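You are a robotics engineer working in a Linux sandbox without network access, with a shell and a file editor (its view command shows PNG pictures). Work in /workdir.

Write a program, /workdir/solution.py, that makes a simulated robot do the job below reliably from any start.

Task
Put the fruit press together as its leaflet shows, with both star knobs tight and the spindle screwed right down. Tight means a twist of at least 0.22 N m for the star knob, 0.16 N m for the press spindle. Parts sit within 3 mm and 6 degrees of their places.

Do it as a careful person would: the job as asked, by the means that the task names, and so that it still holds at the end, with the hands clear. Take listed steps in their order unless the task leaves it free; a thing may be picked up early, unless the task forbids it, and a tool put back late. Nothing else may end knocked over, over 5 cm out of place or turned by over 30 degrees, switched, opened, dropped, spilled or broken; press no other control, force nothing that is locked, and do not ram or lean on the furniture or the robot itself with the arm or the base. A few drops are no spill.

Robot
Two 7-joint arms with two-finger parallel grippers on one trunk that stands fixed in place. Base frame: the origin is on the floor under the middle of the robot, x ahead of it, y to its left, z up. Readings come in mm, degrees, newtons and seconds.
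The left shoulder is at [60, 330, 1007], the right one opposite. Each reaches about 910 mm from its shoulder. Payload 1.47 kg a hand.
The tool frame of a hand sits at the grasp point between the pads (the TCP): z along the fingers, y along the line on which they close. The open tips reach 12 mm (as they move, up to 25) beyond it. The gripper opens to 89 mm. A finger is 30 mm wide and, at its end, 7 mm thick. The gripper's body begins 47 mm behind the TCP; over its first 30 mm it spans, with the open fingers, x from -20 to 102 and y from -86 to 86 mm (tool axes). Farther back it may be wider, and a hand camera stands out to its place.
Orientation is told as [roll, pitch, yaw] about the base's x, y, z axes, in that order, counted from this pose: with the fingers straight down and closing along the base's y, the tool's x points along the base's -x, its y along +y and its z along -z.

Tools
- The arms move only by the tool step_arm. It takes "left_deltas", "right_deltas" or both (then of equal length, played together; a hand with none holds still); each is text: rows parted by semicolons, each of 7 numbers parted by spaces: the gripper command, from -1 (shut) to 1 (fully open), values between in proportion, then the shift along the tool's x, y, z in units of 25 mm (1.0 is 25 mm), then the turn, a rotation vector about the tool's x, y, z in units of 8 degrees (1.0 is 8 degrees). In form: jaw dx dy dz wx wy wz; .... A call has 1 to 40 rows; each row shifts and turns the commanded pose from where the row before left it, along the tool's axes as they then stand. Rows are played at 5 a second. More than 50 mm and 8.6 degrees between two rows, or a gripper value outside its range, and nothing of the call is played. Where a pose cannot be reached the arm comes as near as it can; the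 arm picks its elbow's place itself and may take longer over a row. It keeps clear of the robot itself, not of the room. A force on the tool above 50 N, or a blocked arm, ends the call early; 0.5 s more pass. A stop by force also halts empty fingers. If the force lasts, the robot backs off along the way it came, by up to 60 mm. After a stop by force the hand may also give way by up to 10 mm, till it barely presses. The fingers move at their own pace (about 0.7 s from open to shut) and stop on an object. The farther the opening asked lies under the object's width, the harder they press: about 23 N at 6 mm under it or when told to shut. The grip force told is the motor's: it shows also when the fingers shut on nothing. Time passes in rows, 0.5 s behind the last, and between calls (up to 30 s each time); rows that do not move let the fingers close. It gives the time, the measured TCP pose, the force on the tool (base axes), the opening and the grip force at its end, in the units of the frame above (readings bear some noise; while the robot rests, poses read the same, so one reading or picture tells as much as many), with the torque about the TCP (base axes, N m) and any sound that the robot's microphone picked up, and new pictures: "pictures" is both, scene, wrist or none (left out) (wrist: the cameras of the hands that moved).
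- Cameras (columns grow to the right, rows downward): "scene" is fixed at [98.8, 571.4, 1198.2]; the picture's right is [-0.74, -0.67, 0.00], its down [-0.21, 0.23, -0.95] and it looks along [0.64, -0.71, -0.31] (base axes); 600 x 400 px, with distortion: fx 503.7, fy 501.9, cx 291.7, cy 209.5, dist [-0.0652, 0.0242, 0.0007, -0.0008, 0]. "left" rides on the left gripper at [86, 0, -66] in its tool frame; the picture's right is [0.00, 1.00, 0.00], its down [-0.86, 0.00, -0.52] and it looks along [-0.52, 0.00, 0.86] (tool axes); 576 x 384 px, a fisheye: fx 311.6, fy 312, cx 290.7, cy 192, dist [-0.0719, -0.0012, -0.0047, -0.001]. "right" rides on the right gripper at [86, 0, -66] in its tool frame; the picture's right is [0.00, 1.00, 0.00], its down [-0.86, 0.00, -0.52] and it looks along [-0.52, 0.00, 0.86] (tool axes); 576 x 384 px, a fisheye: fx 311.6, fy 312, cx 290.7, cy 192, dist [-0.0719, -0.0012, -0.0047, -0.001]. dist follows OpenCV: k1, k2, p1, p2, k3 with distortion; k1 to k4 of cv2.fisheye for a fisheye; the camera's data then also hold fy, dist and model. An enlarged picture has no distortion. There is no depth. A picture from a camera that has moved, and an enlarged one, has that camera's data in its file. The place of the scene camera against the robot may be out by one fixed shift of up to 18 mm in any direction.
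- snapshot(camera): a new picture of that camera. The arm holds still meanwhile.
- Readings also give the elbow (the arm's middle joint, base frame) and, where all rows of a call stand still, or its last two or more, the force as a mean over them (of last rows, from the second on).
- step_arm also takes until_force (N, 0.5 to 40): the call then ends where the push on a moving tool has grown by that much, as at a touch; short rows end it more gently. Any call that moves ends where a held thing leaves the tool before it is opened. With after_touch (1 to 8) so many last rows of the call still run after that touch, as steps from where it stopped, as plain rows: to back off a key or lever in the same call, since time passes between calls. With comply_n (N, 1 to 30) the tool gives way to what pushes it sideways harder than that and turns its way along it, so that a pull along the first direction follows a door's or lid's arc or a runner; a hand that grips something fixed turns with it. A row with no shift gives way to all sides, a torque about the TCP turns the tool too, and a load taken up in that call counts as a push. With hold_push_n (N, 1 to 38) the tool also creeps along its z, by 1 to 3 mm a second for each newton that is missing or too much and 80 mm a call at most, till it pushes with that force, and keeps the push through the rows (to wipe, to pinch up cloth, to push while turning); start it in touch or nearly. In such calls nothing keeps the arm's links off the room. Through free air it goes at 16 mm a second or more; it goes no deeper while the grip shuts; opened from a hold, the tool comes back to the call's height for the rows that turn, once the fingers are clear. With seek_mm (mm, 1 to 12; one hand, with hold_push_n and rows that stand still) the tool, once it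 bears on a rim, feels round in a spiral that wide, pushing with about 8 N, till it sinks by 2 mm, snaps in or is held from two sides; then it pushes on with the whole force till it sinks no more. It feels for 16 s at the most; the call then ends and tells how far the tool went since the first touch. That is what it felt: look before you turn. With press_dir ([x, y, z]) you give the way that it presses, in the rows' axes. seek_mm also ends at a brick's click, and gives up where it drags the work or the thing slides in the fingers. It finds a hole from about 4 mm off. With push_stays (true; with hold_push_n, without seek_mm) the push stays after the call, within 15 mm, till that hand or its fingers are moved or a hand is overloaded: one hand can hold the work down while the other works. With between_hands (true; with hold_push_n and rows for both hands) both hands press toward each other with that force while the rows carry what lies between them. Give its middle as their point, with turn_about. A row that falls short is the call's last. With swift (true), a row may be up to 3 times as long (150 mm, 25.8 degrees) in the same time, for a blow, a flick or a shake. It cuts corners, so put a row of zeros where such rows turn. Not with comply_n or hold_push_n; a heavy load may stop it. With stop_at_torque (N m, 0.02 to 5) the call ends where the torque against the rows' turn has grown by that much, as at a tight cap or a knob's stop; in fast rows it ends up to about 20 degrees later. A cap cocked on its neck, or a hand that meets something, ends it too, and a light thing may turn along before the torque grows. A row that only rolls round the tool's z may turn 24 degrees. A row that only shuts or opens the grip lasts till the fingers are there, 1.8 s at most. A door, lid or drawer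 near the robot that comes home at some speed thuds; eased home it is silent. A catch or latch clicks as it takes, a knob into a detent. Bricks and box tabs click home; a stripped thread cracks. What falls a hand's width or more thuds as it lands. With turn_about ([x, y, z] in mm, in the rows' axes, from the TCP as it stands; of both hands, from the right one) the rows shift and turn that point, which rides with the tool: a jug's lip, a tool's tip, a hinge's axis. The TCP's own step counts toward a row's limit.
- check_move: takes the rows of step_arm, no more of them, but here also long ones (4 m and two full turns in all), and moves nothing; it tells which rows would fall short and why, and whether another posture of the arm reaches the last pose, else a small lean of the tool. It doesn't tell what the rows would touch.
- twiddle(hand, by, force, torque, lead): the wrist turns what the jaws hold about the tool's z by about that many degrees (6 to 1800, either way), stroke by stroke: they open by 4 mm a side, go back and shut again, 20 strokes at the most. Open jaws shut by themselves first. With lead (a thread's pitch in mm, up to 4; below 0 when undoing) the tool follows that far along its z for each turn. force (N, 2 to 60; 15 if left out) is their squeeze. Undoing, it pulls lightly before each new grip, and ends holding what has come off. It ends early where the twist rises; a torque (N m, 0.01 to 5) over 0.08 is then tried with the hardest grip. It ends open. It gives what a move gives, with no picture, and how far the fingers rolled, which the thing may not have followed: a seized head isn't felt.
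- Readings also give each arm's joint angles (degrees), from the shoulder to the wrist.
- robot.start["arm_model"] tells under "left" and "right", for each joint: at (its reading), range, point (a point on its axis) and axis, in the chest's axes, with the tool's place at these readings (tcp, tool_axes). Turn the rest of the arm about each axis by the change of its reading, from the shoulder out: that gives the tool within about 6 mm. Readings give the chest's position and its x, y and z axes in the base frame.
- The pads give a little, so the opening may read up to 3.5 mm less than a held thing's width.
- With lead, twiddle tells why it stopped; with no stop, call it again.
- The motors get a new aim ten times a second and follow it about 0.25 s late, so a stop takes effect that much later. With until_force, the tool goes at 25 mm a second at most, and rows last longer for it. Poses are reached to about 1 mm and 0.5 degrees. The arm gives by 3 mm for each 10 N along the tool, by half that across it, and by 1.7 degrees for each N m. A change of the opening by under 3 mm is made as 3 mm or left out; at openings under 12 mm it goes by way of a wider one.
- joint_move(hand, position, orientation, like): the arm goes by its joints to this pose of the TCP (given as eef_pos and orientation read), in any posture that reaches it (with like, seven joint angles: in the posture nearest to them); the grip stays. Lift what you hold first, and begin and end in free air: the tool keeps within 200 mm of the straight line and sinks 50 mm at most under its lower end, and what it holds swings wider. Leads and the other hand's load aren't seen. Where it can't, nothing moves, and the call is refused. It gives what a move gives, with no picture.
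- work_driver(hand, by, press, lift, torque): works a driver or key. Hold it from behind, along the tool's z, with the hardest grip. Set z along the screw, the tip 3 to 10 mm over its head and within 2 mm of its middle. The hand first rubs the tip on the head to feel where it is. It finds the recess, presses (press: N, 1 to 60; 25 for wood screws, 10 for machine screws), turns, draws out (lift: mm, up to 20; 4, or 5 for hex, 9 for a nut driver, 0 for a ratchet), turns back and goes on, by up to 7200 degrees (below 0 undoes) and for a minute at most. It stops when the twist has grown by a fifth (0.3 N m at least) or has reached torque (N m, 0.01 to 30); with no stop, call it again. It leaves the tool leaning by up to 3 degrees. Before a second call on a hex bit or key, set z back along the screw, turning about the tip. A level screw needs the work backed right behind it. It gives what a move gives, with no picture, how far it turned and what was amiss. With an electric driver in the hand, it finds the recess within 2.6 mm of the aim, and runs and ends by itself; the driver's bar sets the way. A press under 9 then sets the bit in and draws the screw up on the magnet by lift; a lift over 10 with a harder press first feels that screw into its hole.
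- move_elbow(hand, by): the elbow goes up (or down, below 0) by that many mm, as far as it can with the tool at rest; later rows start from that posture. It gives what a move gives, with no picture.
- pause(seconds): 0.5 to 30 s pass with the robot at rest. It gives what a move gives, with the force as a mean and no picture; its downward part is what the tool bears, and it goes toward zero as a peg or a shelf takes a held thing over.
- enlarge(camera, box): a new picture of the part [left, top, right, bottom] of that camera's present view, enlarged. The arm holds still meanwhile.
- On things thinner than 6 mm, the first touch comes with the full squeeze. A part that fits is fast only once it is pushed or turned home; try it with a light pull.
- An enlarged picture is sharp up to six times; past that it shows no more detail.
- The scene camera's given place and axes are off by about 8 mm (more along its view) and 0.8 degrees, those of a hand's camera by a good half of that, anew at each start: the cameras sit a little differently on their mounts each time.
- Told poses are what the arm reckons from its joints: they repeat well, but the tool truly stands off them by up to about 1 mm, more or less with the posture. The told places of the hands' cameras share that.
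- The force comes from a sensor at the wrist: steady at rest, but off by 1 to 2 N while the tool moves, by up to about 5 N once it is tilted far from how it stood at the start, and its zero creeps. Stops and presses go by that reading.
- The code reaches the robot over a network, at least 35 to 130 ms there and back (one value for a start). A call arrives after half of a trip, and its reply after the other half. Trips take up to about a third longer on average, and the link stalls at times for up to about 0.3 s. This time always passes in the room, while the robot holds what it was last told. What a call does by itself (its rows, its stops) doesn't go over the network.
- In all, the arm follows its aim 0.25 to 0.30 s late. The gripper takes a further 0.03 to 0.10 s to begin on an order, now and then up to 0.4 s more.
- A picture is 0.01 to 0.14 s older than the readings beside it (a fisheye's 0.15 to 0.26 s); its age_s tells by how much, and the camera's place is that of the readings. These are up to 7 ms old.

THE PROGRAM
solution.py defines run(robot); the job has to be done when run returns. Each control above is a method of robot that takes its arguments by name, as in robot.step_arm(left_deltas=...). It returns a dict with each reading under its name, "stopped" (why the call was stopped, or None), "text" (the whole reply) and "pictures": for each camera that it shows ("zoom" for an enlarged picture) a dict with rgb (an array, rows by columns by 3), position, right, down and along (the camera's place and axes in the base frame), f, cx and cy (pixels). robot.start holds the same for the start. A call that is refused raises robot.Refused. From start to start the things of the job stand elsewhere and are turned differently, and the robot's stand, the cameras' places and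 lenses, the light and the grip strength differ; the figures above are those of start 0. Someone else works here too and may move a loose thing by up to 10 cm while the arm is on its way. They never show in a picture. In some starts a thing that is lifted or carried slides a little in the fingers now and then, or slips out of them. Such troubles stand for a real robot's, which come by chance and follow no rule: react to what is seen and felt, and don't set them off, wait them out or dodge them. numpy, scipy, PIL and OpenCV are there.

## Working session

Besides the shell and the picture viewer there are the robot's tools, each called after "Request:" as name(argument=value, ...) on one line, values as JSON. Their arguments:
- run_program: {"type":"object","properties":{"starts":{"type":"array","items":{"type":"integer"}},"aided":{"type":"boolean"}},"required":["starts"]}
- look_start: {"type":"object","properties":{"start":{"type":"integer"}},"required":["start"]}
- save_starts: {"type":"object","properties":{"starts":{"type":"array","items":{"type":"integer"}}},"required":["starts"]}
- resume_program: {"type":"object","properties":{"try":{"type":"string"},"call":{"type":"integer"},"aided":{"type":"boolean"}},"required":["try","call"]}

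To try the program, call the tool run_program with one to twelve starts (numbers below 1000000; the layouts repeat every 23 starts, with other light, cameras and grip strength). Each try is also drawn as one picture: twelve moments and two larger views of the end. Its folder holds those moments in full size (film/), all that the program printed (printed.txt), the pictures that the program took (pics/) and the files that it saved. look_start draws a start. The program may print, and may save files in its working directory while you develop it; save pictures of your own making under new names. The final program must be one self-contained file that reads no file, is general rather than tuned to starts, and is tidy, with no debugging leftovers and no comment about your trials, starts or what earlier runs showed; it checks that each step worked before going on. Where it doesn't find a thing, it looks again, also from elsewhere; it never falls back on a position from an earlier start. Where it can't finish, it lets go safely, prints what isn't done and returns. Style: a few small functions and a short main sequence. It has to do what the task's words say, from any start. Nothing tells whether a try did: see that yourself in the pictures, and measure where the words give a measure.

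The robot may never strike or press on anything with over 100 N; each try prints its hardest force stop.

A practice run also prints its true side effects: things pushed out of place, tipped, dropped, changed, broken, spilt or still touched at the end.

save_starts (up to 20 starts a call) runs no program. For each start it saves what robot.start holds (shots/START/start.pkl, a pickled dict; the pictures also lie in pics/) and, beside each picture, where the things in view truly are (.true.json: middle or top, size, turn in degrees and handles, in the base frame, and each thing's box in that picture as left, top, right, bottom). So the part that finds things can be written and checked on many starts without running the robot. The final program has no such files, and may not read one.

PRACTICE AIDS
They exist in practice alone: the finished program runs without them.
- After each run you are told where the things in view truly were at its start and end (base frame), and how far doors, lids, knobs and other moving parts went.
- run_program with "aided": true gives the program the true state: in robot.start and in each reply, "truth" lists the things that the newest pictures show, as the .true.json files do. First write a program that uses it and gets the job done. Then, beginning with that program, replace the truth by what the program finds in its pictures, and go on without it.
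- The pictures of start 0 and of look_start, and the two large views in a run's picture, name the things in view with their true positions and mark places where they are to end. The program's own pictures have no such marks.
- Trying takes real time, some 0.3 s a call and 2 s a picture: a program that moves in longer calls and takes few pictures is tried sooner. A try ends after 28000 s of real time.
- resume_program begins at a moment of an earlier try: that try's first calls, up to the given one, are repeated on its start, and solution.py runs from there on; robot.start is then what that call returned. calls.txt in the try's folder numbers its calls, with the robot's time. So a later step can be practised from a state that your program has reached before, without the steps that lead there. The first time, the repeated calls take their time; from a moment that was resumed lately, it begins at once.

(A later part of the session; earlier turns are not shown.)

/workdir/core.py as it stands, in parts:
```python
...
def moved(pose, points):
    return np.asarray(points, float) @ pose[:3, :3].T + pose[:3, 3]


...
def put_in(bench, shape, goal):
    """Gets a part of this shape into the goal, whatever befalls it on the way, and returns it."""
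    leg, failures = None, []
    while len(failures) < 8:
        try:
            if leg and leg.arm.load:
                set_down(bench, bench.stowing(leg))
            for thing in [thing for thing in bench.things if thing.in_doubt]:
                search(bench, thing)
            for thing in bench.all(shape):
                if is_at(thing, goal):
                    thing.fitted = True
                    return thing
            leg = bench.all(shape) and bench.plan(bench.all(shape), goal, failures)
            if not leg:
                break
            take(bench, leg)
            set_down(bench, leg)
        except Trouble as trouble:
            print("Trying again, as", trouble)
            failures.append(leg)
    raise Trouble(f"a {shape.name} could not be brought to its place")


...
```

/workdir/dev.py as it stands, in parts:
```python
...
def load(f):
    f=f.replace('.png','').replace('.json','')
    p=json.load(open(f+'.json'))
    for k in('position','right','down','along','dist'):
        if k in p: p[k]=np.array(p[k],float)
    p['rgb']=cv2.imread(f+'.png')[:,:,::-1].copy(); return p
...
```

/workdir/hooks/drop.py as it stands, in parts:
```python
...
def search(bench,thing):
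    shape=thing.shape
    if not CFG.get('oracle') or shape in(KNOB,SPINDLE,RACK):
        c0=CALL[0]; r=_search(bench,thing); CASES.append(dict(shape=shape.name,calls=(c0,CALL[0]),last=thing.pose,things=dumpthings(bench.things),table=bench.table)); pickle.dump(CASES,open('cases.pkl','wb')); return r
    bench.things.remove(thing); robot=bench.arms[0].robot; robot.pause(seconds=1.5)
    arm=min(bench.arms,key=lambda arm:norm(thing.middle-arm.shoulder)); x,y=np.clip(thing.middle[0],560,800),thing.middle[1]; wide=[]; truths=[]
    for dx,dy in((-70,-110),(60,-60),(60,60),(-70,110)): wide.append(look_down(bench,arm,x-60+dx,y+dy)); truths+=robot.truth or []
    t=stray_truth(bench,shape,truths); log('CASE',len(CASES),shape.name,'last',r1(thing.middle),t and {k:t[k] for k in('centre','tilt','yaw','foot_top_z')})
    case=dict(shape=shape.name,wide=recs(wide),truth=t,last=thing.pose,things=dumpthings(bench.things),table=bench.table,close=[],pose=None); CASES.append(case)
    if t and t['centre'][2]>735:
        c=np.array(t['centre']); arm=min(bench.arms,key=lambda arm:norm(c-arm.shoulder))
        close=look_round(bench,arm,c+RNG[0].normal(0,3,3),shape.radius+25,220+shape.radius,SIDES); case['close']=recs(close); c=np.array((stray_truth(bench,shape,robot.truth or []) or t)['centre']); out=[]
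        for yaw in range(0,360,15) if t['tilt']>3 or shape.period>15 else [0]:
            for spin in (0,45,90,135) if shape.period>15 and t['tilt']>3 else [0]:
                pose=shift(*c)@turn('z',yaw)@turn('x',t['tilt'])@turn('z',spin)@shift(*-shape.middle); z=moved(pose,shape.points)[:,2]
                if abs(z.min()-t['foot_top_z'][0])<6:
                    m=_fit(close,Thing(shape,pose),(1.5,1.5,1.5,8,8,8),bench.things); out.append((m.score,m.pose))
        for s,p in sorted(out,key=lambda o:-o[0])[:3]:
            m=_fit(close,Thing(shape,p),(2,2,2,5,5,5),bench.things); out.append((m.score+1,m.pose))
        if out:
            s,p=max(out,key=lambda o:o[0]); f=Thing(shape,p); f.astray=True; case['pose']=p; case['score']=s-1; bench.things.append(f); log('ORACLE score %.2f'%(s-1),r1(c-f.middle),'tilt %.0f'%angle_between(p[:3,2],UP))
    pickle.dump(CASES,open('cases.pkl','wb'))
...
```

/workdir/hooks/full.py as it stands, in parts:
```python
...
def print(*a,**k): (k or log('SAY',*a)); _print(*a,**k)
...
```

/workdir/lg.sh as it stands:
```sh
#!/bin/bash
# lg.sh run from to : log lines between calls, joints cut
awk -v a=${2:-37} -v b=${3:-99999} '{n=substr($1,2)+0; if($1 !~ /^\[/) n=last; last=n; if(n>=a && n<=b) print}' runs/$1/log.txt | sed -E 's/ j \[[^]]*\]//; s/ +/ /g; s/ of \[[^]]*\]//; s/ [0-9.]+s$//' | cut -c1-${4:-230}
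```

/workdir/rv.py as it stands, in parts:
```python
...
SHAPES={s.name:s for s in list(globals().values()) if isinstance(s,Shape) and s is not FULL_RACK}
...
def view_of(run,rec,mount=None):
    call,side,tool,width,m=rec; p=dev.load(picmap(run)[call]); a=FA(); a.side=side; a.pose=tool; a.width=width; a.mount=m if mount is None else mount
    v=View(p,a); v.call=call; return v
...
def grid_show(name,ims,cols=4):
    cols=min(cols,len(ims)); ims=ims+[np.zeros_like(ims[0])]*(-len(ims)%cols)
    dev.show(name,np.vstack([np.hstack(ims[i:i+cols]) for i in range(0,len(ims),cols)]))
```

```bash
cd /workdir; ./lg.sh 016_start0 307 372 200 | cut -c1-210
```

```text
[307] r t614 6 [717.7 -309.3 1013.7] [0.0 30.3 135.2] F [1.2 0.2 -0.8] T [-0.05 0.10 -0.07] w 45.5
[307] PUT_IN spindle [725.4 -200.2 892.1] real 1077
[307] TAKE spindle r g2 w28 take (652 -459 827) lean30 h-90 c1.2 | put (717 -208 975) lean30 h45 c0.5 gap0 
[308] r t618 11 [650.8 -458.5 881.5] [0.2 30.2 89.8] F [1.1 -0.4 -0.1] T [0.05 0.15 -0.07] w 41.6
[309] fit spindle pics 309 1 at [652.0 -469.3 744.0] step [-0.0 0.9 0.0 0.0 0.0 0.6] score 0.75 share 1.00
[310] r t620 4 [652.2 -458.0 867.0] [-0.2 29.8 90.7] F [1.2 -0.5 -0.4] T [0.04 0.16 -0.08] w 41.6
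[311] r t622 7 {'until_force': 6} [651.7 -458.7 827.0] [0.2 30.2 90.9] F [1.0 -0.3 -0.4] T [0.01 0.14 -0.07] w 41.6
[312] r t624 1 [651.7 -458.7 827.2] [0.2 30.2 90.9] F [1.1 -0.3 -0.2] T [0.01 0.16 -0.07] w 27.9
[313] r t625 5 [651.8 -458.5 852.2] [0.2 30.1 90.9] F [0.8 -0.3 -1.7] T [0.03 0.11 -0.06] w 27.9
[314] r t631 24 [716.2 -207.1 1026.8] [0.1 30.2 -134.7] F [0.3 0.7 -2.1] T [-0.03 0.02 0.00] w 27.9
[315] fit spindle pics 315 1 at [724.3 -199.4 944.2] step [0.5 0.1 -0.1 -0.1 0.2 0.0] score 0.68 share 1.00
[316] fit crossbeam pics 316 1 at [725.5 -199.5 900.1] step [0.1 0.7 0.0 0.0 0.0 0.0] score 0.83 share 0.48
[316] truth-fit [-0.5 -0.5 -0.3] tilt 0 vs 0.0 yaw -0.2
[317] r t632 2 [718.1 -207.3 1026.6] [0.1 30.2 -134.8] F [0.3 0.8 -1.8] T [-0.07 0.03 -0.01] w 27.9
[318] r t634 2 {'until_force': 6} [718.4 -207.5 1017.8] [-0.5 29.7 -135.1] F [0.5 0.5 -1.9] T [-0.02 0.05 0.02] w 27.9
[319] r t638 17 {'until_force': 5} [717.5 -207.4 975.6] [0.2 30.2 -134.7] F [0.0 0.5 -0.8] T [-0.08 -0.01 -0.02] w 27.9 stopped in row 17 (right hand): the force on the tool changed by as much as was 
[320] r t641 11 {'stop_at_torque': 0.25} [714.9 -196.8 974.8] [0.2 30.2 165.3] F [0.5 -0.9 -2.7] T [-0.08 -0.01 -0.06] w 27.9
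[321] r t642 1 [714.9 -196.8 974.8] [0.3 30.1 165.3] F [0.8 -2.1 -5.6] T [-0.04 -0.06 -0.05] w 27.9
[322] r t643 1 [714.9 -196.8 975.0] [0.2 30.1 165.3] F [0.8 0.5 -1.1] T [-0.07 0.03 -0.05] w 42.0
[323] r t645 6 [714.7 -194.9 1032.8] [0.2 30.1 165.3] F [0.8 0.2 -0.8] T [-0.03 0.05 -0.03] w 42.0
[324] fit spindle pics 324 1 at [725.8 -199.7 893.5] step [0.3 0.5 1.4 -0.0 -0.2 -1.3] score 0.68 share 1.00
[324] DONE spindle
[325] r t647 5 [731.7 -163.4 1030.0] [0.3 25.1 -164.8] F [0.7 0.4 -1.0] T [-0.03 0.04 0.00] w 0.0
[326] r t650 7 {'until_force': 6} [731.6 -163.6 975.0] [-0.2 24.9 -165.0] F [0.4 0.5 -0.7] T [-0.03 0.01 -0.01] w 0.0
[327] twist -0.028
[328] r t659 36 {'until_force': 4} [691.7 -226.2 973.1] [-0.1 25.0 -165.0] F [1.2 0.0 -0.9] T [-0.06 0.00 -0.03] w 0.0
[329] r t667 36 {'until_force': 4} [760.5 -198.6 970.6] [-0.2 24.9 -165.1] F [0.6 1.7 -1.0] T [-0.07 0.01 -0.04] w 0.0
[330] r t674 36 {'until_force': 4} [688.6 -179.9 968.5] [0.3 25.1 -164.8] F [-0.4 0.4 -1.5] T [-0.03 0.00 0.00] w 0.0
[331] r t682 36 {'until_force': 4} [735.9 -237.6 965.7] [-0.2 25.0 -165.1] F [1.7 0.8 -0.1] T [-0.07 0.07 -0.03] w 0.0
[332] r t690 36 {'until_force': 4} [732.1 -163.4 962.9] [0.3 25.2 -164.9] F [0.0 1.6 -0.5] T [-0.07 0.00 -0.03] w 0.0
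[333] r t698 36 {'until_force': 4} [759.7 -195.0 963.1] [-0.2 25.0 -165.2] F [0.5 0.5 -1.0] T [-0.04 0.00 -0.02] w 0.0
[334] r t706 36 {'until_force': 4} [744.3 -232.1 962.1] [-0.2 25.0 -165.1] F [1.8 1.7 -0.4] T [-0.08 0.06 -0.05] w 0.0
[335] r t714 36 {'until_force': 4} [702.5 -236.1 961.5] [0.6 24.8 -164.8] F [1.0 0.2 -0.8] T [-0.05 0.05 -0.02] w 0.0
[336] r t722 36 {'until_force': 4} [682.6 -198.7 960.0] [-0.1 24.9 -165.1] F [0.5 -1.1 -2.8] T [-0.07 0.07 -0.04] w 0.0
[337] r t730 36 {'until_force': 4} [707.2 -163.9 960.3] [-0.2 24.9 -165.1] F [-0.2 0.5 -1.8] T [-0.09 0.09 -0.04] w 0.0
[338] r t733 36 {'until_force': 4} [717.9 -162.3 959.0] [-0.2 25.0 -165.1] F [0.6 1.6 -1.6] T [-0.07 0.11 0.00] w 0.0 stopped in row 12 (right hand): the force on the tool changed by as much as was as
[339] twist -0.029
[340] r t735 1 [717.5 -162.6 959.7] [0.2 25.0 -164.4] F [-0.6 1.7 -3.0] T [-0.09 0.15 -0.02] w 0.0
[341] twist 0.028
[342] r t737 1 [717.8 -162.8 959.8] [0.2 24.9 -164.4] F [-3.3 1.3 -2.7] T [-0.09 0.19 -0.02] w 0.0
[343] twist 0.100
[344] r t739 1 [717.8 -162.7 959.8] [0.2 24.9 -164.4] F [-3.5 1.3 -2.7] T [-0.09 0.19 -0.02] w 0.0
[345] twist 0.090
[346] r t741 1 [718.8 -162.9 959.7] [0.3 24.8 -164.5] F [-4.0 0.3 -2.7] T [-0.08 0.23 -0.03] w 0.0
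[347] twist 0.113
[348] r t743 1 [719.5 -163.1 960.1] [0.3 24.8 -164.5] F [-4.5 0.2 -2.6] T [-0.06 0.21 -0.01] w 0.0
[349] twist 0.142
[350] r t745 1 [720.1 -163.3 959.9] [0.3 24.8 -164.5] F [-4.8 0.3 -2.5] T [-0.08 0.24 -0.03] w 0.0
[351] twist 0.145
[352] r t747 1 [720.7 -163.3 959.9] [0.3 24.8 -164.5] F [-5.1 0.3 -2.5] T [-0.07 0.22 -0.02] w 0.0
[353] twist 0.156
[354] r t749 1 [721.1 -163.3 959.9] [0.3 24.8 -164.5] F [-5.3 0.2 -2.6] T [-0.08 0.22 -0.01] w 0.0
[355] twist 0.160
[356] r t751 1 [721.4 -163.6 960.1] [0.3 24.8 -164.5] F [-5.4 0.4 -2.6] T [-0.09 0.22 -0.03] w 0.0
[357] twist 0.166
[358] r t754 1 [722.2 -163.4 959.9] [0.3 24.7 -164.5] F [-6.1 -0.4 -2.4] T [-0.09 0.21 -0.04] w 0.0
[359] r t755 36 {'until_force': 4} [729.7 -160.4 961.2] [-0.4 25.4 -165.2] F [-0.4 1.5 -0.5] T [-0.07 0.04 -0.02] w 0.0 stopped in row 6 (right hand): the force on the tool changed by as much as was a
[360] twist 0.028
[361] r t757 1 [729.2 -160.8 960.5] [0.3 25.3 -164.5] F [-0.6 5.1 1.2] T [-0.05 0.05 0.03] w 0.0
[362] twist 0.068
[363] r t759 1 [729.1 -160.8 960.5] [0.2 25.3 -164.5] F [-0.5 5.0 1.1] T [-0.04 0.04 0.02] w 0.0
[364] twist 0.069
[365] r t762 1 [729.2 -160.8 960.5] [0.2 25.3 -164.7] F [-4.2 4.6 2.3] T [-0.08 0.10 0.01] w 0.0
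[366] twist 0.183
[367] r t764 1 [729.2 -160.8 960.5] [0.1 25.3 -164.7] F [-4.2 4.6 2.1] T [-0.05 0.06 0.00] w 0.0
[368] twist 0.193
[369] r t766 1 [729.2 -160.8 960.5] [0.1 25.3 -164.7] F [-5.8 4.8 2.4] T [-0.03 0.07 0.00] w 0.0
[370] twist 0.230
[371] r t769 7 [723.9 -165.6 1012.5] [0.4 24.9 -165.1] F [1.1 1.0 -1.1] T [-0.11 0.08 -0.03] w 0.0
[372] r t772 11 [619.3 -540.9 1079.1] [-0.5 25.1 179.9] F [1.0 1.1 -1.1] T [-0.13 0.07 -0.07] w 0.0
[372] END real 1368
```

```bash
cd /workdir; ./lg.sh 016_start4 322 480 150 | grep -v " 1 \[" | awk '/twist/{printf "%s ", $3; next} {print ""; printf "%s", $0}' | cut -c1-220; echo; echo ==== 5;  ./lg.sh 016_start5 315 480 150 | awk '/twist/{printf "%s ", $3; next} / 1 \[/{if($1+0>345||substr($1,2)+0>345) next} {print ""; printf "%s", $0}' | cut -c1-220
```

```text
[322] fit spindle pics 322 1 at [724.9 -52.2 944.1] step [0.1 0.1 -0.3 0.0 0.2 -0.1] score 0.65 share 1.00
[323] fit crossbeam pics 323 1 at [725.7 -50.6 899.4] step [0.8 0.9 -0.0 0.0 0.0 -0.2] score 0.78 share 0.57
[323] truth-fit [0.3 0.6 0.3] tilt 0 vs 0.0 yaw 0.2
[324] r t584 2 [714.0 -49.8 1025.4] [0.1 29.9 179.7] F [0.2 0.6 -0.8] T [-0.06 0.12 -0.05] w 27.9
[325] r t585 2 {'until_force': 6} [714.4 -49.5 1016.4] [0.1 29.9 179.8] F [0.5 0.6 -0.7] T [-0.06 0.16 -0.03] w 27.9
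[326] r t588 16 {'until_force': 5} [714.0 -49.9 974.2] [-0.2 29.5 179.6] F [0.9 1.3 -0.7] T [-0.10 0.13 -0.03] w 27.9 stopped in row 16 (right hand): 
[328] r t591 6 [713.4 -50.6 1029.9] [-0.2 29.5 179.6] F [0.6 0.7 0.4] T [-0.07 0.14 -0.05] w 42.0
[329] fit spindle pics 329 1 at [726.0 -50.4 893.0] step [1.0 1.1 1.5 -0.1 -0.1 -1.7] score 0.71 share 1.00
[329] DONE spindle
[330] r t593 3 [721.3 -13.2 1029.2] [-0.1 30.3 -165.4] F [0.7 0.7 0.7] T [-0.09 0.16 -0.03] w 0.0
[331] r t596 7 {'until_force': 6} [720.4 -14.2 975.2] [-0.1 30.3 -165.0] F [0.6 0.8 0.7] T [-0.08 0.16 -0.03] w 0.0-0.056 
[333] r t604 36 {'until_force': 4} [697.5 -83.9 972.4] [0.3 29.9 -164.8] F [0.7 0.4 0.3] T [-0.08 0.14 -0.03] w 0.0
[334] r t612 36 {'until_force': 4} [757.9 -40.9 970.6] [-0.2 29.6 -165.1] F [1.2 1.5 0.7] T [-0.09 0.13 -0.02] w 0.0
[335] r t621 36 {'until_force': 4} [683.3 -40.3 967.2] [-0.1 30.4 -165.0] F [0.4 0.2 0.4] T [-0.02 0.11 0.00] w 0.0
[336] r t629 36 {'until_force': 4} [743.8 -84.8 964.5] [0.3 29.9 -164.8] F [1.2 0.5 1.0] T [-0.05 0.17 -0.03] w 0.0
[337] r t637 36 {'until_force': 4} [720.5 -12.8 963.9] [-0.2 29.7 -165.0] F [-0.4 0.8 0.5] T [-0.06 0.11 -0.02] w 0.0
[338] r t645 36 {'until_force': 4} [756.4 -36.5 962.4] [0.2 30.1 -164.9] F [0.7 0.9 0.5] T [-0.07 0.13 -0.04] w 0.0
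[339] r t653 36 {'until_force': 4} [749.9 -77.2 961.3] [0.2 30.1 -164.8] F [1.6 0.8 0.7] T [-0.10 0.11 -0.05] w 0.0
[340] r t660 36 {'until_force': 4} [711.1 -90.1 961.0] [-0.2 29.8 -165.6] F [1.8 0.2 0.7] T [-0.07 0.16 -0.05] w 0.0
[341] r t668 36 {'until_force': 4} [682.5 -60.8 959.9] [0.1 30.3 -164.6] F [1.3 -0.8 0.3] T [-0.02 0.15 -0.03] w 0.0
[342] r t676 36 {'until_force': 4} [697.0 -19.6 959.0] [-0.4 29.9 -165.3] F [-0.7 1.4 0.1] T [-0.04 0.14 -0.01] w 0.0
[343] r t684 36 {'until_force': 4} [738.7 -19.4 959.6] [0.0 30.2 -165.1] F [-0.4 0.9 0.5] T [-0.04 0.10 -0.03] w 0.0
[344] r t687 36 {'until_force': 4} [748.7 -24.2 958.5] [0.3 29.8 -164.9] F [0.5 2.1 0.2] T [-0.04 0.13 -0.03] w 0.0 stopped in row 12 (right hand): th-0.019 0.070 0.070 0.094 0.142 0.132 0.144 0.138 0.125 0.164 
[365] r t707 36 {'until_force': 4} [750.7 -26.6 959.1] [-0.2 29.9 -165.4] F [0.5 0.5 0.4] T [-0.06 0.11 -0.02] w 0.0 stopped in row 2 (right hand): th-0.030 -0.022 0.039 0.042 0.065 0.085 0.088 0.094 0.104 0.119 
[386] r t728 36 {'until_force': 4} [752.7 -29.0 959.6] [-0.2 30.2 -165.0] F [0.6 0.4 0.6] T [-0.04 0.13 -0.02] w 0.0 stopped in row 3 (right hand): th-0.025 -0.025 -0.019 0.038 0.038 0.045 0.055 0.110 0.122 0.126 
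[407] r t748 36 {'until_force': 4} [753.6 -29.2 958.3] [-0.1 30.0 -165.1] F [0.5 0.5 0.7] T [-0.06 0.13 -0.02] w 0.0 stopped in row 2 (right hand): th-0.020 -0.013 0.044 0.053 0.084 0.104 0.114 0.146 0.157 0.165 
[428] r t768 36 {'until_force': 4} [754.5 -31.8 959.5] [0.2 30.2 -165.1] F [0.7 0.4 0.7] T [-0.05 0.17 -0.01] w 0.0 stopped in row 2 (right hand): the-0.003 0.001 0.054 0.079 0.103 0.105 0.143 0.140 0.183 0.193 
[449] r t788 36 {'until_force': 4} [754.8 -31.8 958.7] [-0.1 29.8 -164.8] F [0.0 1.7 0.7] T [-0.05 0.10 -0.03] w 0.0 stopped in row 1 (right hand): th0.009 0.061 0.076 0.087 0.136 0.135 0.145 0.156 0.191 0.212 
[469] r t809 7 [754.1 -34.3 1013.4] [0.4 29.8 -165.3] F [0.8 0.1 0.4] T [0.00 0.15 0.01] w 0.0
[470] r t813 15 [621.4 -540.0 1078.0] [-0.2 25.0 -179.7] F [0.3 0.2 0.5] T [-0.01 0.09 -0.01] w 0.0
[470] END real 1459

==== 5

[315] r t611 6 [717.3 -310.7 1014.1] [0.1 29.5 140.2] F [0.4 0.8 -0.4] T [-0.11 -0.01 -0.08] w 46.5
[315] PUT_IN spindle [725.0 -200.4 892.6] real 1105
[315] TAKE spindle r g39 w8 take (630 -551 774) lean20 h-99 CAMLOW c2.1 | put (631 -510 817) lean90 h18 CAMLOW c12.1 gap0 
[316] r t616 19 [630.6 -544.3 846.9] [0.0 -20.1 -99.0] F [0.6 0.8 0.1] T [-0.09 0.05 -0.04] w 17.7
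[317] fit spindle pics 317 1 at [694.8 -603.5 754.4] step [0.6 -0.1 -0.0 0.0 -0.0 -0.6] score 0.79 share 1.00
[318] r t618 4 [632.2 -543.6 832.7] [0.0 -20.1 -99.6] F [0.5 0.4 0.1] T [-0.03 0.04 -0.04] w 17.1
[319] r t621 9 {'until_force': 6} [630.3 -549.7 773.6] [0.1 -20.1 -99.6] F [0.6 0.4 -0.1] T [-0.05 0.06 -0.04] w 17.1
[320] r t622 1 [630.2 -550.1 774.4] [0.5 -20.0 -99.7] F [0.1 0.2 1.1] T [-0.10 0.07 -0.06] w 8.7
[321] r t624 5 [630.5 -549.6 798.7] [0.3 -19.7 -99.6] F [0.8 0.7 -1.0] T [-0.02 0.09 -0.04] w 8.7
[322] r t629 25 [631.0 -511.5 872.1] [-89.8 0.1 108.2] F [0.2 0.8 -1.1] T [-0.08 0.05 -0.10] w 8.7
[323] fit spindle pics 323 1 at [651.6 -470.2 800.2] step [0.1 -0.3 0.0 -0.1 0.4 0.1] score 0.69 share 0.62
[324] fit spindle stand pics 324 1 at [652.5 -471.9 740.6] step [0.7 -2.5 0.0 0.0 0.0 0.1] score 0.92 share 1.00
[325] r t630 2 [632.8 -513.8 872.0] [-90.2 0.1 108.7] F [-0.1 0.9 -1.8] T [-0.04 -0.06 -0.13] w 8.7
[326] r t631 2 {'until_force': 6} [632.4 -513.5 858.8] [-90.1 0.2 109.2] F [0.2 0.8 -1.4] T [-0.06 0.01 -0.10] w 8.7
[327] r t636 16 {'until_force': 5} [632.0 -513.7 816.2] [-90.3 -0.3 108.8] F [0.1 0.4 0.2] T [-0.01 -0.03 -0.07] w 8.7 stopped in row 16 (right hand):
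[328] r t636 1 [632.0 -513.7 816.1] [-90.3 -0.3 108.8] F [0.2 0.4 0.0] T [-0.01 -0.01 -0.05] w 18.3
[329] r t639 8 [612.9 -520.1 870.7] [-90.3 -0.3 108.7] F [0.2 0.6 -0.1] T [-0.01 -0.01 -0.07] w 18.3
[330] fit spindle pics 330 1 at [653.1 -471.6 744.3] step [1.6 -2.1 -0.4 -0.1 0.3 0.1] score 0.80 share 0.72
[330] TAKE spindle r g2 w28 take (652 -458 828) lean30 h-92 c1.3 | put (714 -200 976) lean30 h0 c0.3 gap0 
[331] r t642 13 [652.2 -457.1 882.8] [0.3 30.3 88.6] F [1.0 0.8 -0.1] T [-0.09 0.08 -0.07] w 42.3
[332] fit spindle pics 332 1 at [653.0 -470.6 744.6] step [1.2 -1.1 0.0 0.0 0.0 -0.7] score 0.79 share 1.00
[333] r t644 4 [653.7 -459.7 867.2] [0.0 30.0 87.6] F [0.5 0.6 0.3] T [-0.03 0.03 -0.05] w 42.3
[334] r t646 6 {'until_force': 6} [652.4 -459.0 827.2] [0.1 30.0 87.6] F [0.7 0.7 0.0] T [-0.09 0.05 -0.06] w 42.3
[335] r t648 1 [652.4 -459.1 827.4] [0.0 30.0 87.6] F [0.7 0.9 0.5] T [-0.11 0.04 -0.06] w 27.9
[336] r t650 5 [653.2 -459.3 852.4] [0.0 30.0 87.6] F [0.9 0.7 -1.7] T [-0.08 0.08 -0.08] w 27.9
[337] r t655 21 [713.3 -200.3 1028.0] [0.1 30.3 -179.6] F [0.2 1.2 -1.4] T [-0.17 0.01 -0.09] w 27.9
[338] fit spindle pics 338 1 at [725.5 -200.5 945.8] step [0.1 0.2 -0.2 -0.0 0.1 -0.0] score 0.61 share 1.00
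[339] fit crossbeam pics 339 1 at [725.6 -199.8 900.6] step [0.5 0.6 0.0 0.0 0.0 -0.2] score 0.77 share 0.55
[339] truth-fit [-0.6 0.8 -0.9] tilt 0 vs 0.0 yaw -0.0
[340] r t656 2 [714.2 -199.9 1027.8] [-0.2 29.6 179.8] F [0.3 1.2 -1.3] T [-0.15 0.02 -0.09] w 27.9
[341] r t657 2 {'until_force': 6} [713.9 -199.2 1017.7] [0.1 30.2 179.8] F [0.2 1.1 -1.6] T [-0.14 0.00 -0.08] w 27.9
[342] r t661 16 {'until_force': 5} [713.9 -199.5 975.8] [-0.1 29.6 -179.8] F [0.1 1.3 -0.4] T [-0.20 -0.03 -0.08] w 27.9 stopped in row 16 (right hand
[343] r t662 1 [713.9 -199.5 975.7] [-0.1 29.6 -179.8] F [0.3 0.9 -0.5] T [-0.12 -0.02 -0.07] w 42.0
[344] r t664 6 [714.1 -200.2 1031.4] [-0.1 29.6 -179.8] F [0.1 1.2 -0.2] T [-0.16 -0.03 -0.09] w 42.0
[345] fit spindle pics 345 1 at [725.4 -199.9 894.7] step [0.2 0.6 2.1 -0.1 -0.1 -2.0] score 0.64 share 1.00
[345] DONE spindle
[346] r t665 3 [721.4 -162.5 1030.4] [-0.1 25.1 -165.1] F [0.4 0.9 0.0] T [-0.13 0.03 -0.05] w 0.0
[347] r t668 7 {'until_force': 6} [721.2 -162.4 976.3] [-0.2 25.2 -165.2] F [0.5 0.8 0.2] T [-0.14 0.05 -0.05] w 0.0-0.072 
[349] r t677 36 {'until_force': 4} [699.1 -233.5 974.0] [0.5 24.8 -165.0] F [0.7 -0.1 -0.3] T [-0.12 0.02 -0.05] w 0.0
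[350] r t685 36 {'until_force': 4} [758.3 -188.3 971.3] [-0.2 25.0 -164.8] F [-0.2 1.5 0.4] T [-0.11 -0.01 -0.05] w 0.0
[351] r t693 36 {'until_force': 4} [683.8 -189.3 968.2] [-0.1 24.9 -165.0] F [-0.4 0.9 -0.9] T [-0.15 0.02 -0.05] w 0.0
[352] r t701 36 {'until_force': 4} [744.5 -232.9 967.1] [-0.1 25.0 -165.1] F [1.4 1.7 0.5] T [-0.15 0.03 -0.07] w 0.0
[353] r t708 36 {'until_force': 4} [721.4 -162.7 962.8] [-0.2 24.9 -165.0] F [-0.4 0.7 -0.3] T [-0.12 0.10 -0.04] w 0.0
[354] r t716 36 {'until_force': 4} [756.4 -183.9 963.9] [0.4 25.0 -164.8] F [-0.5 2.0 0.4] T [-0.12 0.03 -0.07] w 0.0
[355] r t724 36 {'until_force': 4} [751.5 -227.0 962.3] [-0.3 25.4 -165.1] F [0.1 1.0 0.6] T [-0.14 0.03 -0.05] w 0.0
[356] r t732 36 {'until_force': 4} [711.9 -238.9 962.2] [0.4 24.7 -164.8] F [1.1 1.0 0.2] T [-0.16 0.01 -0.07] w 0.0
[357] r t740 36 {'until_force': 4} [682.3 -208.6 961.4] [-0.2 25.1 -165.1] F [0.3 0.2 0.0] T [-0.10 0.00 -0.05] w 0.0
[358] r t747 36 {'until_force': 4} [698.7 -170.3 959.6] [-0.2 25.0 -165.1] F [-0.8 -0.1 -1.2] T [-0.11 0.07 -0.06] w 0.0
[359] r t755 36 {'until_force': 4} [739.1 -166.4 960.6] [0.3 25.0 -164.9] F [-0.1 1.3 0.0] T [-0.12 0.08 -0.04] w 0.0
[360] r t758 36 {'until_force': 4} [750.1 -173.9 960.6] [-0.3 25.0 -165.1] F [-0.2 2.0 0.0] T [-0.11 0.06 -0.04] w 0.0 stopped in row 12 (right hand):-0.000 0.063 0.111 0.124 0.129 0.138 0.138 0.117 0.140 0.168 
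[381] r t780 36 {'until_force': 4} [756.4 -182.1 959.8] [0.0 24.9 -165.1] F [0.2 3.3 0.5] T [-0.14 0.04 -0.06] w 0.0 stopped in row 8 (right hand): th0.033 0.047 0.078 0.102 0.107 0.134 0.167 0.200 
[397] r t797 7 [752.8 -182.4 1014.9] [0.2 25.4 -165.2] F [0.2 0.7 -0.1] T [-0.09 0.01 -0.03] w 0.0
[398] r t800 11 [619.1 -539.4 1081.8] [0.4 25.1 -179.9] F [0.3 1.2 0.1] T [-0.16 0.03 -0.08] w 0.0
[398] END real 1434
```

```bash
cd /workdir; ls runs; for r in runs/01[0-4]_*; do n=$(grep -n -E "left the tool|thud" $r/log.txt | head -1 | cut -d: -f1); if [ -n "$n" ]; then echo == $r $(head -$n $r/log.txt | grep -c TAKE) takes; head -$n $r/log.txt | tail -4 | sed -E 's/ j \[[^]]*\]//; s/ +/ /g' | cut -c1-330;  head -$n $r/log.txt | grep TAKE | tail -1; else echo "-- $r $(grep -c TAKE $r/log.txt)"; fi; done 2>/dev/null
```

```text
002_start2
003_start2
004_start2
005_start2
006_start2
007_start2
008_start2
009_start2
010_start0
010_start1
010_start3
010_start4
010_start5
010_start6
011_start0
011_start2
011_start7
011_start8
012_start0
012_start2
012_start7
012_start8
013_start0
013_start2
013_start7
013_start8
014_start0
014_start1
014_start2
014_start7
014_start8
014_start9
015_start0
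015_start1
015_start10
015_start13
015_start2
015_start3
015_start4
015_start5
015_start6
015_start7
015_start8
015_start9
016_start0
016_start1
016_start10
016_start13
016_start2
016_start3
016_start4
016_start5
016_start6
016_start7
016_start8
016_start9
-- runs/010_start0 
-- runs/010_start1 
-- runs/010_start3 
-- runs/010_start4 
-- runs/010_start5 
-- runs/010_start6 
-- runs/011_start0 0
-- runs/011_start2 0
-- runs/011_start7 0
-- runs/011_start8 0
-- runs/012_start0 1
-- runs/012_start2 1
-- runs/012_start7 9
-- runs/012_start8 2
-- runs/013_start0 5
-- runs/013_start2 1
-- runs/013_start7 4
-- runs/013_start8 1
-- runs/014_start0 19
== runs/014_start1 11 takes
[194] l t351 6 {'until_force': 6} [633.7 260.7 862.8] [0.1 25.1 -180.0] F [-1.9 0.1 2.2] T [0.00 -0.15 -0.02] w 28.9
[195] l t352 1 [633.6 260.7 862.9] [0.1 25.1 -180.0] F [-1.8 0.0 2.2] T [0.01 -0.14 -0.01] w 24.0
[196] l t354 5 [634.2 261.4 888.0] [0.1 25.1 -180.0] F [-1.9 0.1 1.4] T [-0.01 -0.17 -0.01] w 24.0
[197] l t356 14 [658.3 56.8 999.4] [-0.2 24.9 161.3] F [-1.3 -0.3 1.7] T [0.07 -0.10 0.03] w 0.0 heard: thud stopped in row 10 (left hand): the held thing left the tool; the commanded pose is now the measured one
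[190] TAKE stave l w24 lean25 corner(-0 -3 89) take(634 261 h-0 c3.0) put(673 -71 780 h-30 c4.6) total 10.8
== runs/014_start2 12 takes
[211] l t385 6 {'until_force': 6} [633.5 304.1 864.5] [0.0 40.0 90.0] F [0.2 -0.1 0.1] T [0.02 0.04 0.01] w 16.8
[212] l t386 1 [633.6 304.3 864.5] [0.0 40.0 90.3] F [0.0 -0.2 0.0] T [0.03 0.01 0.02] w 10.1
[213] l t387 5 [633.5 304.3 889.6] [-0.1 40.0 90.3] F [0.1 0.4 -0.6] T [-0.08 0.01 0.01] w 10.1
[214] l t390 16 [648.6 111.9 961.0] [0.0 40.0 90.3] F [0.1 0.0 0.0] T [0.00 0.02 0.01] w 0.0 stopped in row 8 (left hand): the held thing left the tool; the commanded pose is now the measured one
[206] TAKE stave l w10 lean40 corner(-1 0 89) take(634 299 h-90 c1.4) put(665 -100 767 h-90 c1.8) total 8.2
-- runs/014_start7 18
-- runs/014_start8 18
-- runs/014_start9 18
```

```bash
cd /workdir; for r in runs/016_*; do echo == $r; grep -E "FORCED|CASE|ORACLE|SAY|STEP" $r/log.txt | grep -v "SAY STEP" | sed -E "s/'foot_top_z'/z/; s/'centre': //; s/Trying again, as//" | cut -c1-130 | head -${N:-14}; done 2>/dev/null | head -120
```

```text
== runs/016_start0
[76] SAY  the left arm fell short
== runs/016_start1
[42] FORCED DROP row 10
[44] SAY  the stave slipped out of the fingers
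[53] CASE 0 stave last [753.0 -83.5 917.6] {[857.0, -74.0, 745.0], 'tilt': 90, 'yaw': 20.0, z: [740.0, 750.0]}
[61] ORACLE score 0.61 [-0.5 1.2 1.1] tilt 92
[82] FORCED DROP row 5
[84] SAY  the stave slipped out of the fingers
[93] CASE 1 stave last [727.9 -86.3 904.3] {[778.0, -10.0, 781.0], 'tilt': 104, 'yaw': -59.0, z: [761.0, 800.0]}
[101] ORACLE score 0.59 [0.1 1.8 -1.6] tilt 105
[131] FORCED DROP row 9
[133] SAY  the stave slipped out of the fingers
[143] CASE 2 stave last [622.8 19.0 938.7] {[517.0, 61.0, 752.0], 'tilt': 90, 'yaw': 26.0, z: [740.0, 764.0]}
[151] ORACLE score 0.72 [0.2 1.0 -0.5] tilt 90
[187] FORCED DROP row 5
[189] SAY  the stave slipped out of the fingers
== runs/016_start10
[43] FORCED DROP row 12
[45] SAY  the pressing plate slipped out of the fingers
[54] CASE 0 pressing plate last [738.1 33.7 1045.0] {[797.0, 213.0, 782.0], 'tilt': 0, 'yaw': -78.0, z: [740.0, 825.0]}
[62] ORACLE score 0.79 [-0.8 -0.2 -0.4] tilt 0
[68] FORCED DROP row 7
[70] SAY  the pressing plate slipped out of the fingers
[79] CASE 1 pressing plate last [760.3 106.6 1006.1] {[988.0, 258.0, 773.0], 'tilt': 122, 'yaw': 0.0, z: [694.0, 853.0]}
[87] STEP FAILED pressing plate a pressing plate could not be brought to its place
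[94] FORCED DROP row 7
[96] SAY  the sleeve slipped out of the fingers
[106] CASE 2 sleeve last [577.4 67.2 919.7] {[194.0, -70.0, 56.0], 'tilt': 90, 'yaw': -112.0, z: [43.0, 70.0]}
[112] FORCED DROP row 14
[114] SAY  the sleeve slipped out of the fingers
[123] CASE 3 sleeve last [690.8 0.3 964.8] {[194.0, -70.0, 56.0], 'tilt': 90, 'yaw': -112.0, z: [43.0, 70.0]}
== runs/016_start13
[43] FORCED DROP row 13
[45] SAY  the pressing plate slipped out of the fingers
[55] CASE 0 pressing plate last [725.4 -50.2 1003.5] {[723.0, -18.0, 828.0], 'tilt': 0, 'yaw': 176.0, z: [785.0, 870.0]}
[63] ORACLE score 0.72 [-0.3 0.5 0.1] tilt 0
[85] FORCED DROP row 5
[87] SAY  the sleeve slipped out of the fingers
[96] CASE 1 sleeve last [567.2 145.6 894.3] None
[111] STEP FAILED sleeves a sleeve could not be brought to its place
[118] FORCED DROP row 6
[120] SAY  the crossbeam slipped out of the fingers
[129] CASE 2 crossbeam last [630.2 -50.5 983.9] {[187.0, -194.0, 14.0], 'tilt': 180, 'yaw': -125.0, z: [0.0, 28.0]}
[129] STEP FAILED crossbeam a crossbeam could not be brought to its place
[135] FORCED DROP row 11
[137] SAY  the star knob slipped out of the fingers
== runs/016_start2
[42] FORCED DROP row 6
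[44] SAY  the stave slipped out of the fingers
[54] CASE 0 stave last [594.8 1.2 940.3] {[-205.0, -521.0, 5.0], 'tilt': 90, 'yaw': -52.0, z: [0.0, 10.0]}
[76] FORCED DROP row 4
[78] SAY  the stave slipped out of the fingers
[87] CASE 1 stave last [715.2 -51.5 893.2] {[-205.0, -521.0, 5.0], 'tilt': 90, 'yaw': -52.0, z: [0.0, 10.0]}
[108] FORCED DROP row 5
[110] SAY  the stave slipped out of the fingers
[120] CASE 2 stave last [598.5 111.3 931.2] {[-205.0, -521.0, 5.0], 'tilt': 90, 'yaw': -52.0, z: [0.0, 10.0]}
[142] FORCED DROP row 8
[144] SAY  the stave slipped out of the fingers
[153] CASE 3 stave last [607.4 -129.4 873.9] {[-205.0, -521.0, 5.0], 'tilt': 90, 'yaw': -52.0, z: [0.0, 10.0]}
[175] FORCED DROP row 9
[177] SAY  the stave slipped out of the fingers
== runs/016_start3
[39] SAY  the pressing plate is not where it was
[48] CASE 0 pressing plate last [823.3 153.3 780.9] {[893.0, 218.0, 783.0], 'tilt': 0, 'yaw': 10.0, z: [740.0, 825.0]}
== runs/016_start4
[36] STEP FAILED pressing plate a pressing plate could not be brought to its place
== runs/016_start5
[101] SAY  the star knob is not where it was
== runs/016_start6
== runs/016_start7
[42] FORCED DROP row 4
[44] SAY  the stave slipped out of the fingers
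[54] CASE 0 stave last [583.8 59.0 942.3] {[714.0, 60.0, 796.0], 'tilt': 10, 'yaw': -90.0, z: [746.0, 846.0]}
[62] ORACLE score 0.67 [0.3 0.1 0.9] tilt 10
[98] FORCED DROP row 10
[100] SAY  the stave slipped out of the fingers
[109] CASE 1 stave last [755.1 -202.2 929.5] {[726.0, 51.0, 763.0], 'tilt': 112, 'yaw': -81.0, z: [739.0, 787.0]}
[118] ORACLE score 0.94 [-0.6 -0.2 -0.1] tilt 112
[142] SAY  the stave was missed
[152] CASE 2 stave last [710.2 56.4 795.1] {[815.0, -229.0, 767.0], 'tilt': 90, 'yaw': 110.0, z: [762.0, 772.0]}
[161] ORACLE score 0.64 [-1.0 1.6 -0.4] tilt 91
[167] FORCED DROP row 10
[169] SAY  the stave slipped out of the fingers
[178] CASE 3 stave last [655.2 -47.4 937.0] {[576.0, 100.0, 745.0], 'tilt': 90, 'yaw': 175.0, z: [740.0, 750.0]}
== runs/016_start8
[43] FORCED DROP row 13
[45] SAY  the pressing plate slipped out of the fingers
[55] CASE 0 pressing plate last [725.0 -51.9 1025.1] {[752.0, -23.0, 828.0], 'tilt': 0, 'yaw': -154.0, z: [785.0, 870.0]}
[63] ORACLE score 0.54 [1.0 -0.4 -0.1] tilt 0
[84] FORCED DROP row 5
[86] SAY  the sleeve slipped out of the fingers
[95] CASE 1 sleeve last [635.8 -19.9 903.0] None
[110] STEP FAILED sleeves a sleeve could not be brought to its place
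[116] FORCED DROP row 7
[118] SAY  the crossbeam slipped out of the fingers
[127] CASE 2 crossbeam last [724.7 -52.0 981.0] {[937.0, -56.0, 754.0], 'tilt': 0, 'yaw': -98.0, z: [740.0, 768.0]}
[135] ORACLE score 0.86 [0.0 -0.3 0.4] tilt 0
[135] STEP FAILED crossbeam a crossbeam could not be brought to its place
[141] FORCED DROP row 9
== runs/016_start9
[39] SAY  the pressing plate is not where it was
[48] CASE 0 pressing plate last [904.9 212.7 783.3] {[865.0, 267.0, 783.0], 'tilt': 0, 'yaw': 15.0, z: [740.0, 825.0]}
```

```bash
cd /workdir; grep -c "left the tool" runs/016_*/log.txt | tr '\n' ' '; cat > t16.py <<'E'
from rv import *
import sys
ims=[]
for s in (1,2,7):
    run='runs/016_start%d'%s
    for i,c in enumerate(pickle.load(open(run+'/cases.pkl','rb'))):
        t=c.get('truth'); print(s,i,c['shape'],moved(c['last'],SHAPES[c['shape']].middle).round(),t and (t['centre'],t['tilt'],t['yaw']),c.get('score') and round(c['score'],2))
        if c.get('close') and c['shape']=='stave':
            v=view_of(run,c['close'][3]); im=cv2.resize(v.rgb,(260,260),interpolation=cv2.INTER_AREA); cv2.putText(im,'%d.%d'%(s,i),(4,16),0,.55,(255,255,0),1); ims.append(im)
grid_show('f',ims[:20],5)
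E
python t16.py
```

```text
runs/016_start0/log.txt:0 runs/016_start1/log.txt:0 runs/016_start10/log.txt:0 runs/016_start13/log.txt:0 runs/016_start2/log.txt:1 runs/016_start3/log.txt:0 runs/016_start4/log.txt:0 runs/016_start5/log.txt:0 runs/016_start6/log.txt:0 runs/016_start7/log.txt:0 runs/016_start8/log.txt:0 runs/016_start9/log.txt:0 1 0 stave [753. -84. 918.] ([857.0, -74.0, 745.0], 90, 20.0) 0.61
1 1 stave [728. -86. 904.] ([778.0, -10.0, 781.0], 104, -59.0) 0.59
1 2 stave [623.  19. 939.] ([517.0, 61.0, 752.0], 90, 26.0) 0.72
1 3 stave [624. 122. 941.] ([601.0, 102.0, 745.0], 90, -171.0) 0.71
1 4 stave [698. -56. 933.] ([604.0, -27.0, 745.0], 90, 3.0) 0.67
1 5 hoop [ 737. -137.  971.] ([716.0, -258.0, 771.0], 16, 55.0) None
1 6 pressing plate [540. 230. 781.] ([621.0, 537.0, 782.0], 0, -121.0) 0.78
1 7 sleeve [599. 394. 769.] ([598.0, 395.0, 770.0], 0, 135.0) 0.71
1 8 star knob [ 574. -324.  752.] None None
2 0 stave [595.   1. 940.] ([-205.0, -521.0, 5.0], 90, -52.0) None
2 1 stave [715. -52. 893.] ([-205.0, -521.0, 5.0], 90, -52.0) None
2 2 stave [598. 111. 931.] ([-205.0, -521.0, 5.0], 90, -52.0) None
2 3 stave [ 607. -129.  874.] ([-205.0, -521.0, 5.0], 90, -52.0) None
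2 4 stave [644. 117. 945.] ([-205.0, -521.0, 5.0], 90, -52.0) None
2 5 stave [634.  41. 941.] ([-205.0, -521.0, 5.0], 90, -52.0) None
2 6 hoop [ 786. -355.  748.] ([857.0, -428.0, 749.0], 0, 158.0) 0.61
2 7 hoop [ 741. -137.  989.] ([704.0, -254.0, 772.0], 15, -97.0) 0.72
2 8 pressing plate [774. 184. 841.] ([861.0, 235.0, 789.0], 8, -140.0) 0.53
7 0 stave [584.  59. 942.] ([714.0, 60.0, 796.0], 10, -90.0) 0.67
7 1 stave [ 755. -202.  930.] ([726.0, 51.0, 763.0], 112, -81.0) 0.94
7 2 stave [710.  56. 795.] ([815.0, -229.0, 767.0], 90, 110.0) 0.64
7 3 stave [655. -47. 937.] ([576.0, 100.0, 745.0], 90, 175.0) 0.65
7 4 stave [ 607. -180.  942.] ([593.0, -230.0, 745.0], 90, 12.0) 0.86
7 5 stave [ 724. -210.  929.] ([727.0, -188.0, 786.0], 72, 179.0) 0.68
7 6 stave [580. -10. 790.] ([565.0, -11.0, 790.0], 0, 180.0) 0.73
7 7 hoop [ 799. -435.  932.] ([798.0, -432.0, 749.0], 0, 159.0) 0.76
7 8 hoop [ 725. -150.  862.] ([722.0, -151.0, 838.0], 56, 85.0) None
7 9 stave [560. 530. 790.] ([787.0, 199.0, 5.0], 90, 74.0) None
```

View /workdir/tmp/f.png

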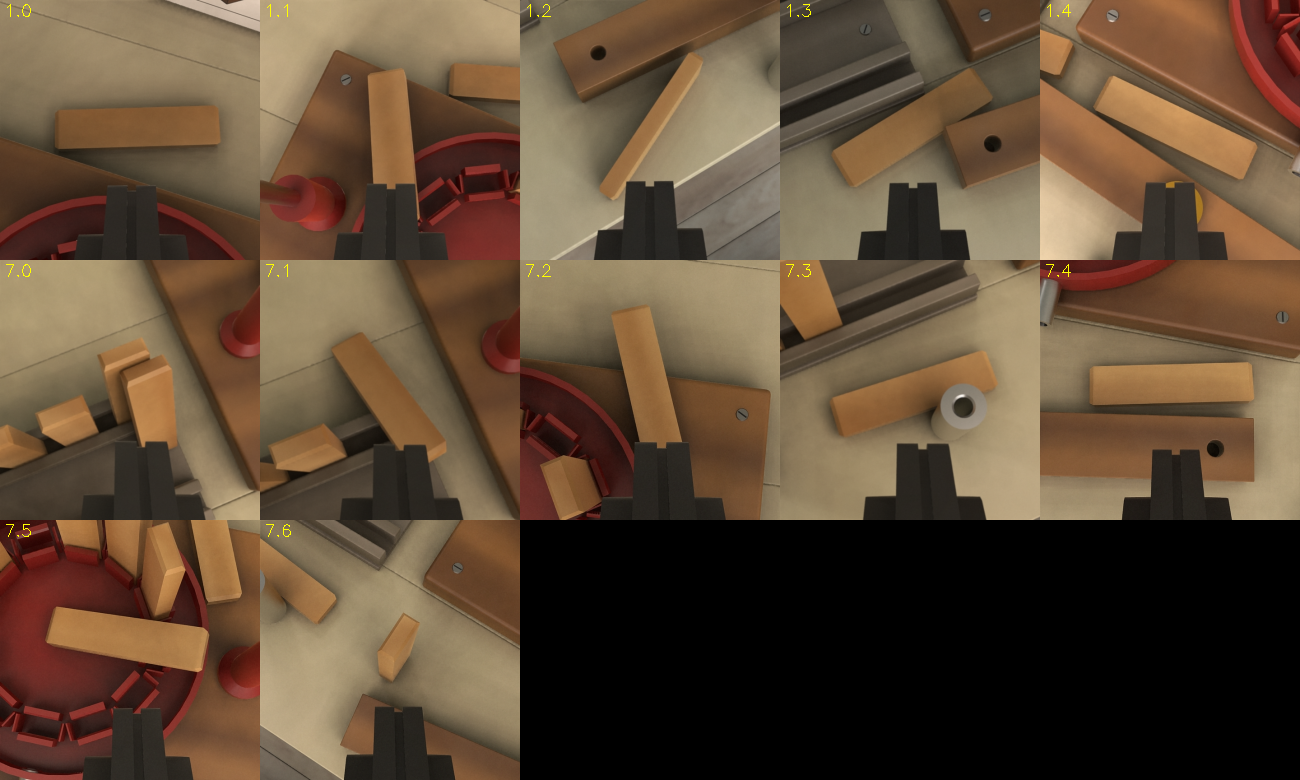

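```bash
cd /workdir; n=$(grep -n "left the tool" runs/016_start2/log.txt | cut -d: -f1); head -$n runs/016_start2/log.txt | tail -7 | sed -E 's/ j \[[^]]*\]//; s/ +/ /g' | cut -c1-260; head -$n runs/016_start2/log.txt | grep -c TAKE; echo; for r in 0 1 2 7; do grep -B1 -m2 "fell short$" runs/016_start$r/log.txt | sed -E 's/ +/ /g; s/ F \[.* w / w /' | cut -c1-420; done; sed -n '/^\[68\]/,/^\[76\]/p' runs/016_start0/log.txt | sed -E 's/ +/ /g; s/ F \[.* w / w /' | cut -c1-200
```

```text
[304] fit pressing plate pics 304 1 at [884.3 253.1 739.4] step [0.7 2.4 0.0 0.0 0.0 0.0] of [4 4 0 0 0 0] score 0.85 share 0.89 0.0s
[304] truth-fit [-0.3 -2.1 0.6] tilt 0 vs 0.0 yaw 51.1
[305] l t561 4 [874.2 254.4 862.6] [0.0 29.9 174.1] F [0.8 -0.7 0.7] T [0.10 0.16 0.07] w 47.5
[306] l t564 6 {'until_force': 6} [874.1 253.8 824.5] [0.1 30.0 174.1] F [1.0 -0.6 0.5] T [0.09 0.17 0.07] w 47.5
[307] l t565 1 [874.1 253.8 824.6] [0.1 30.0 174.2] F [0.8 -0.5 0.7] T [0.03 0.19 0.05] w 31.9
[308] l t566 5 [874.5 254.0 848.7] [0.1 29.9 174.1] F [0.6 -0.5 -1.2] T [0.07 0.13 0.06] w 31.9
[309] l t568 21 [765.4 186.3 884.6] [-0.4 28.4 166.4] F [0.9 -0.6 0.7] T [0.13 0.17 0.06] w 0.0 stopped in row 4 (left hand): the held thing left the tool; the commanded pose is now the measured one
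16

[76] l t154 17 [716.3 -62.4 1023.4] [0.2 30.2 149.8] w 22.0 j [175 -67 -92 60 -82 72 28] left hand out of reach, approached as far as the arm can: row 14 (row 14: joint 1 at its end (1 is at the shoulder); short by 15.0 mm and 0.0 degrees)
[76] SAY Trying again, as the left arm fell short
[258] l t558 22 [703.6 -111.1 1061.5] [-0.1 55.1 169.4] w 10.0 j [175 -64 -94 76 -114 68 70] left hand out of reach, approached as far as the arm can: row 16 (row 16: joint 1 at its end (1 is at the shoulder); short by 14.0 mm and 3.0 degrees)
[258] SAY Trying again, as the left arm fell short
[259] l t560 9 [651.4 -147.4 1010.7] [-0.1 55.1 167.1] w 10.0 j [176 -70 -91 86 -123 73 77] left hand out of reach, approached as far as the arm can: row 3 (row 3: joint 1 at its end (1 is at the shoulder); short by 26.0 mm and 1.0 degrees)
[259] SAY Trying again, as the left arm fell short
[643] r t1174 7 [714.0 -97.9 1025.8] [2.3 44.1 177.4] w 0.0 j [22 60 39 26 115 -68 -135] right hand out of reach, approached as far as the arm can: row 3 (row 3: the arm is stretched; short by 10.0 mm and 6.0 degrees)
[643] STEP FAILED spindle the right arm fell short
--
 raise Trouble(f"the {self.side} arm fell short")
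<run_path>.Trouble: the right arm fell short
[188] l t395 13 [617.7 531.4 1077.4] [-0.2 25.3 179.6] w 0.0 j [-13 56 -70 26 -106 -92 144] left hand out of reach, approached as far as the arm can: row 12 (row 12: joint 6 at its end (1 is at the shoulder); short by 9.0 mm and 1.0 degrees)
[188] SAY Trying again, as the left arm fell short
--
[189] l t401 2 [616.8 532.4 1077.7] [-0.2 25.4 179.6] w 0.0 j [-10 56 -76 31 -103 -93 141] left hand out of reach, approached as far as the arm can: row 1 (row 1: joint 6 at its end (1 is at the shoulder); short by 9.0 mm and 0.0 degrees)
[189] SAY Trying again, as the left arm fell short
[68] fit sleeve pics 68 1 at [724.8 -317.6 841.9] step [-0.8 0.6 1.9 -0.0 0.0 -0.0] of [3 3 6 2 2 0] score 0.88 share 0.92 0.1s
[68] truth-fit [-0.8 -0.5 -1.9] tilt 0 vs 0.0 yaw -35.1
[68] DONE sleeve
[68] PUT_IN sleeve [725.1 -82.2 840.1] real 243
[68] TAKE sleeve l g6 w22 take (694 303 801) lean30 h-45 c0.8 | put (715 -76 901) lean30 h-30 c0.9 gap0 
[69] r t140 10 [619.3 -539.3 1080.2] [0.1 24.8 179.7] w 38.5 j [-70 8 50 100 3 51 -23]
[70] l t143 10 [694.8 302.8 854.9] [-0.1 29.8 135.3] w 38.1 j [124 -50 -118 106 -37 30 -27]
[71] fit sleeve pics 71 1 at [702.0 294.1 740.0] step [0.1 -0.4 0.0 0.0 0.0 0.0] of [4 4 0 0 0 0] score 0.90 share 1.00 0.0s
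[71] truth-fit [22.0 -612.1 100.0] tilt 0 vs 0.0 yaw -20.0
[72] l t144 4 [693.7 302.3 841.8] [-0.1 29.8 134.8] w 38.1 j [125 -51 -120 106 -37 29 -28]
[73] l t147 7 {'until_force': 6} [694.4 301.9 801.4] [-0.1 30.3 134.9] w 38.1 j [128 -54 -124 106 -40 24 -28]
[74] l t148 1 [694.3 301.8 801.2] [-0.1 30.3 134.9] w 22.0 j [128 -54 -124 106 -40 24 -28]
[75] l t150 5 [693.9 301.8 826.0] [-0.1 30.3 134.9] w 22.0 j [126 -52 -122 106 -39 27 -28]
[76] l t154 17 [716.3 -62.4 1023.4] [0.2 30.2 149.8] w 22.0 j [175 -67 -92 60 -82 72 28] left hand out of reach, approached as far as the arm can: row 14 (row 14: joint 1 at its end (1 is at the shoul
```

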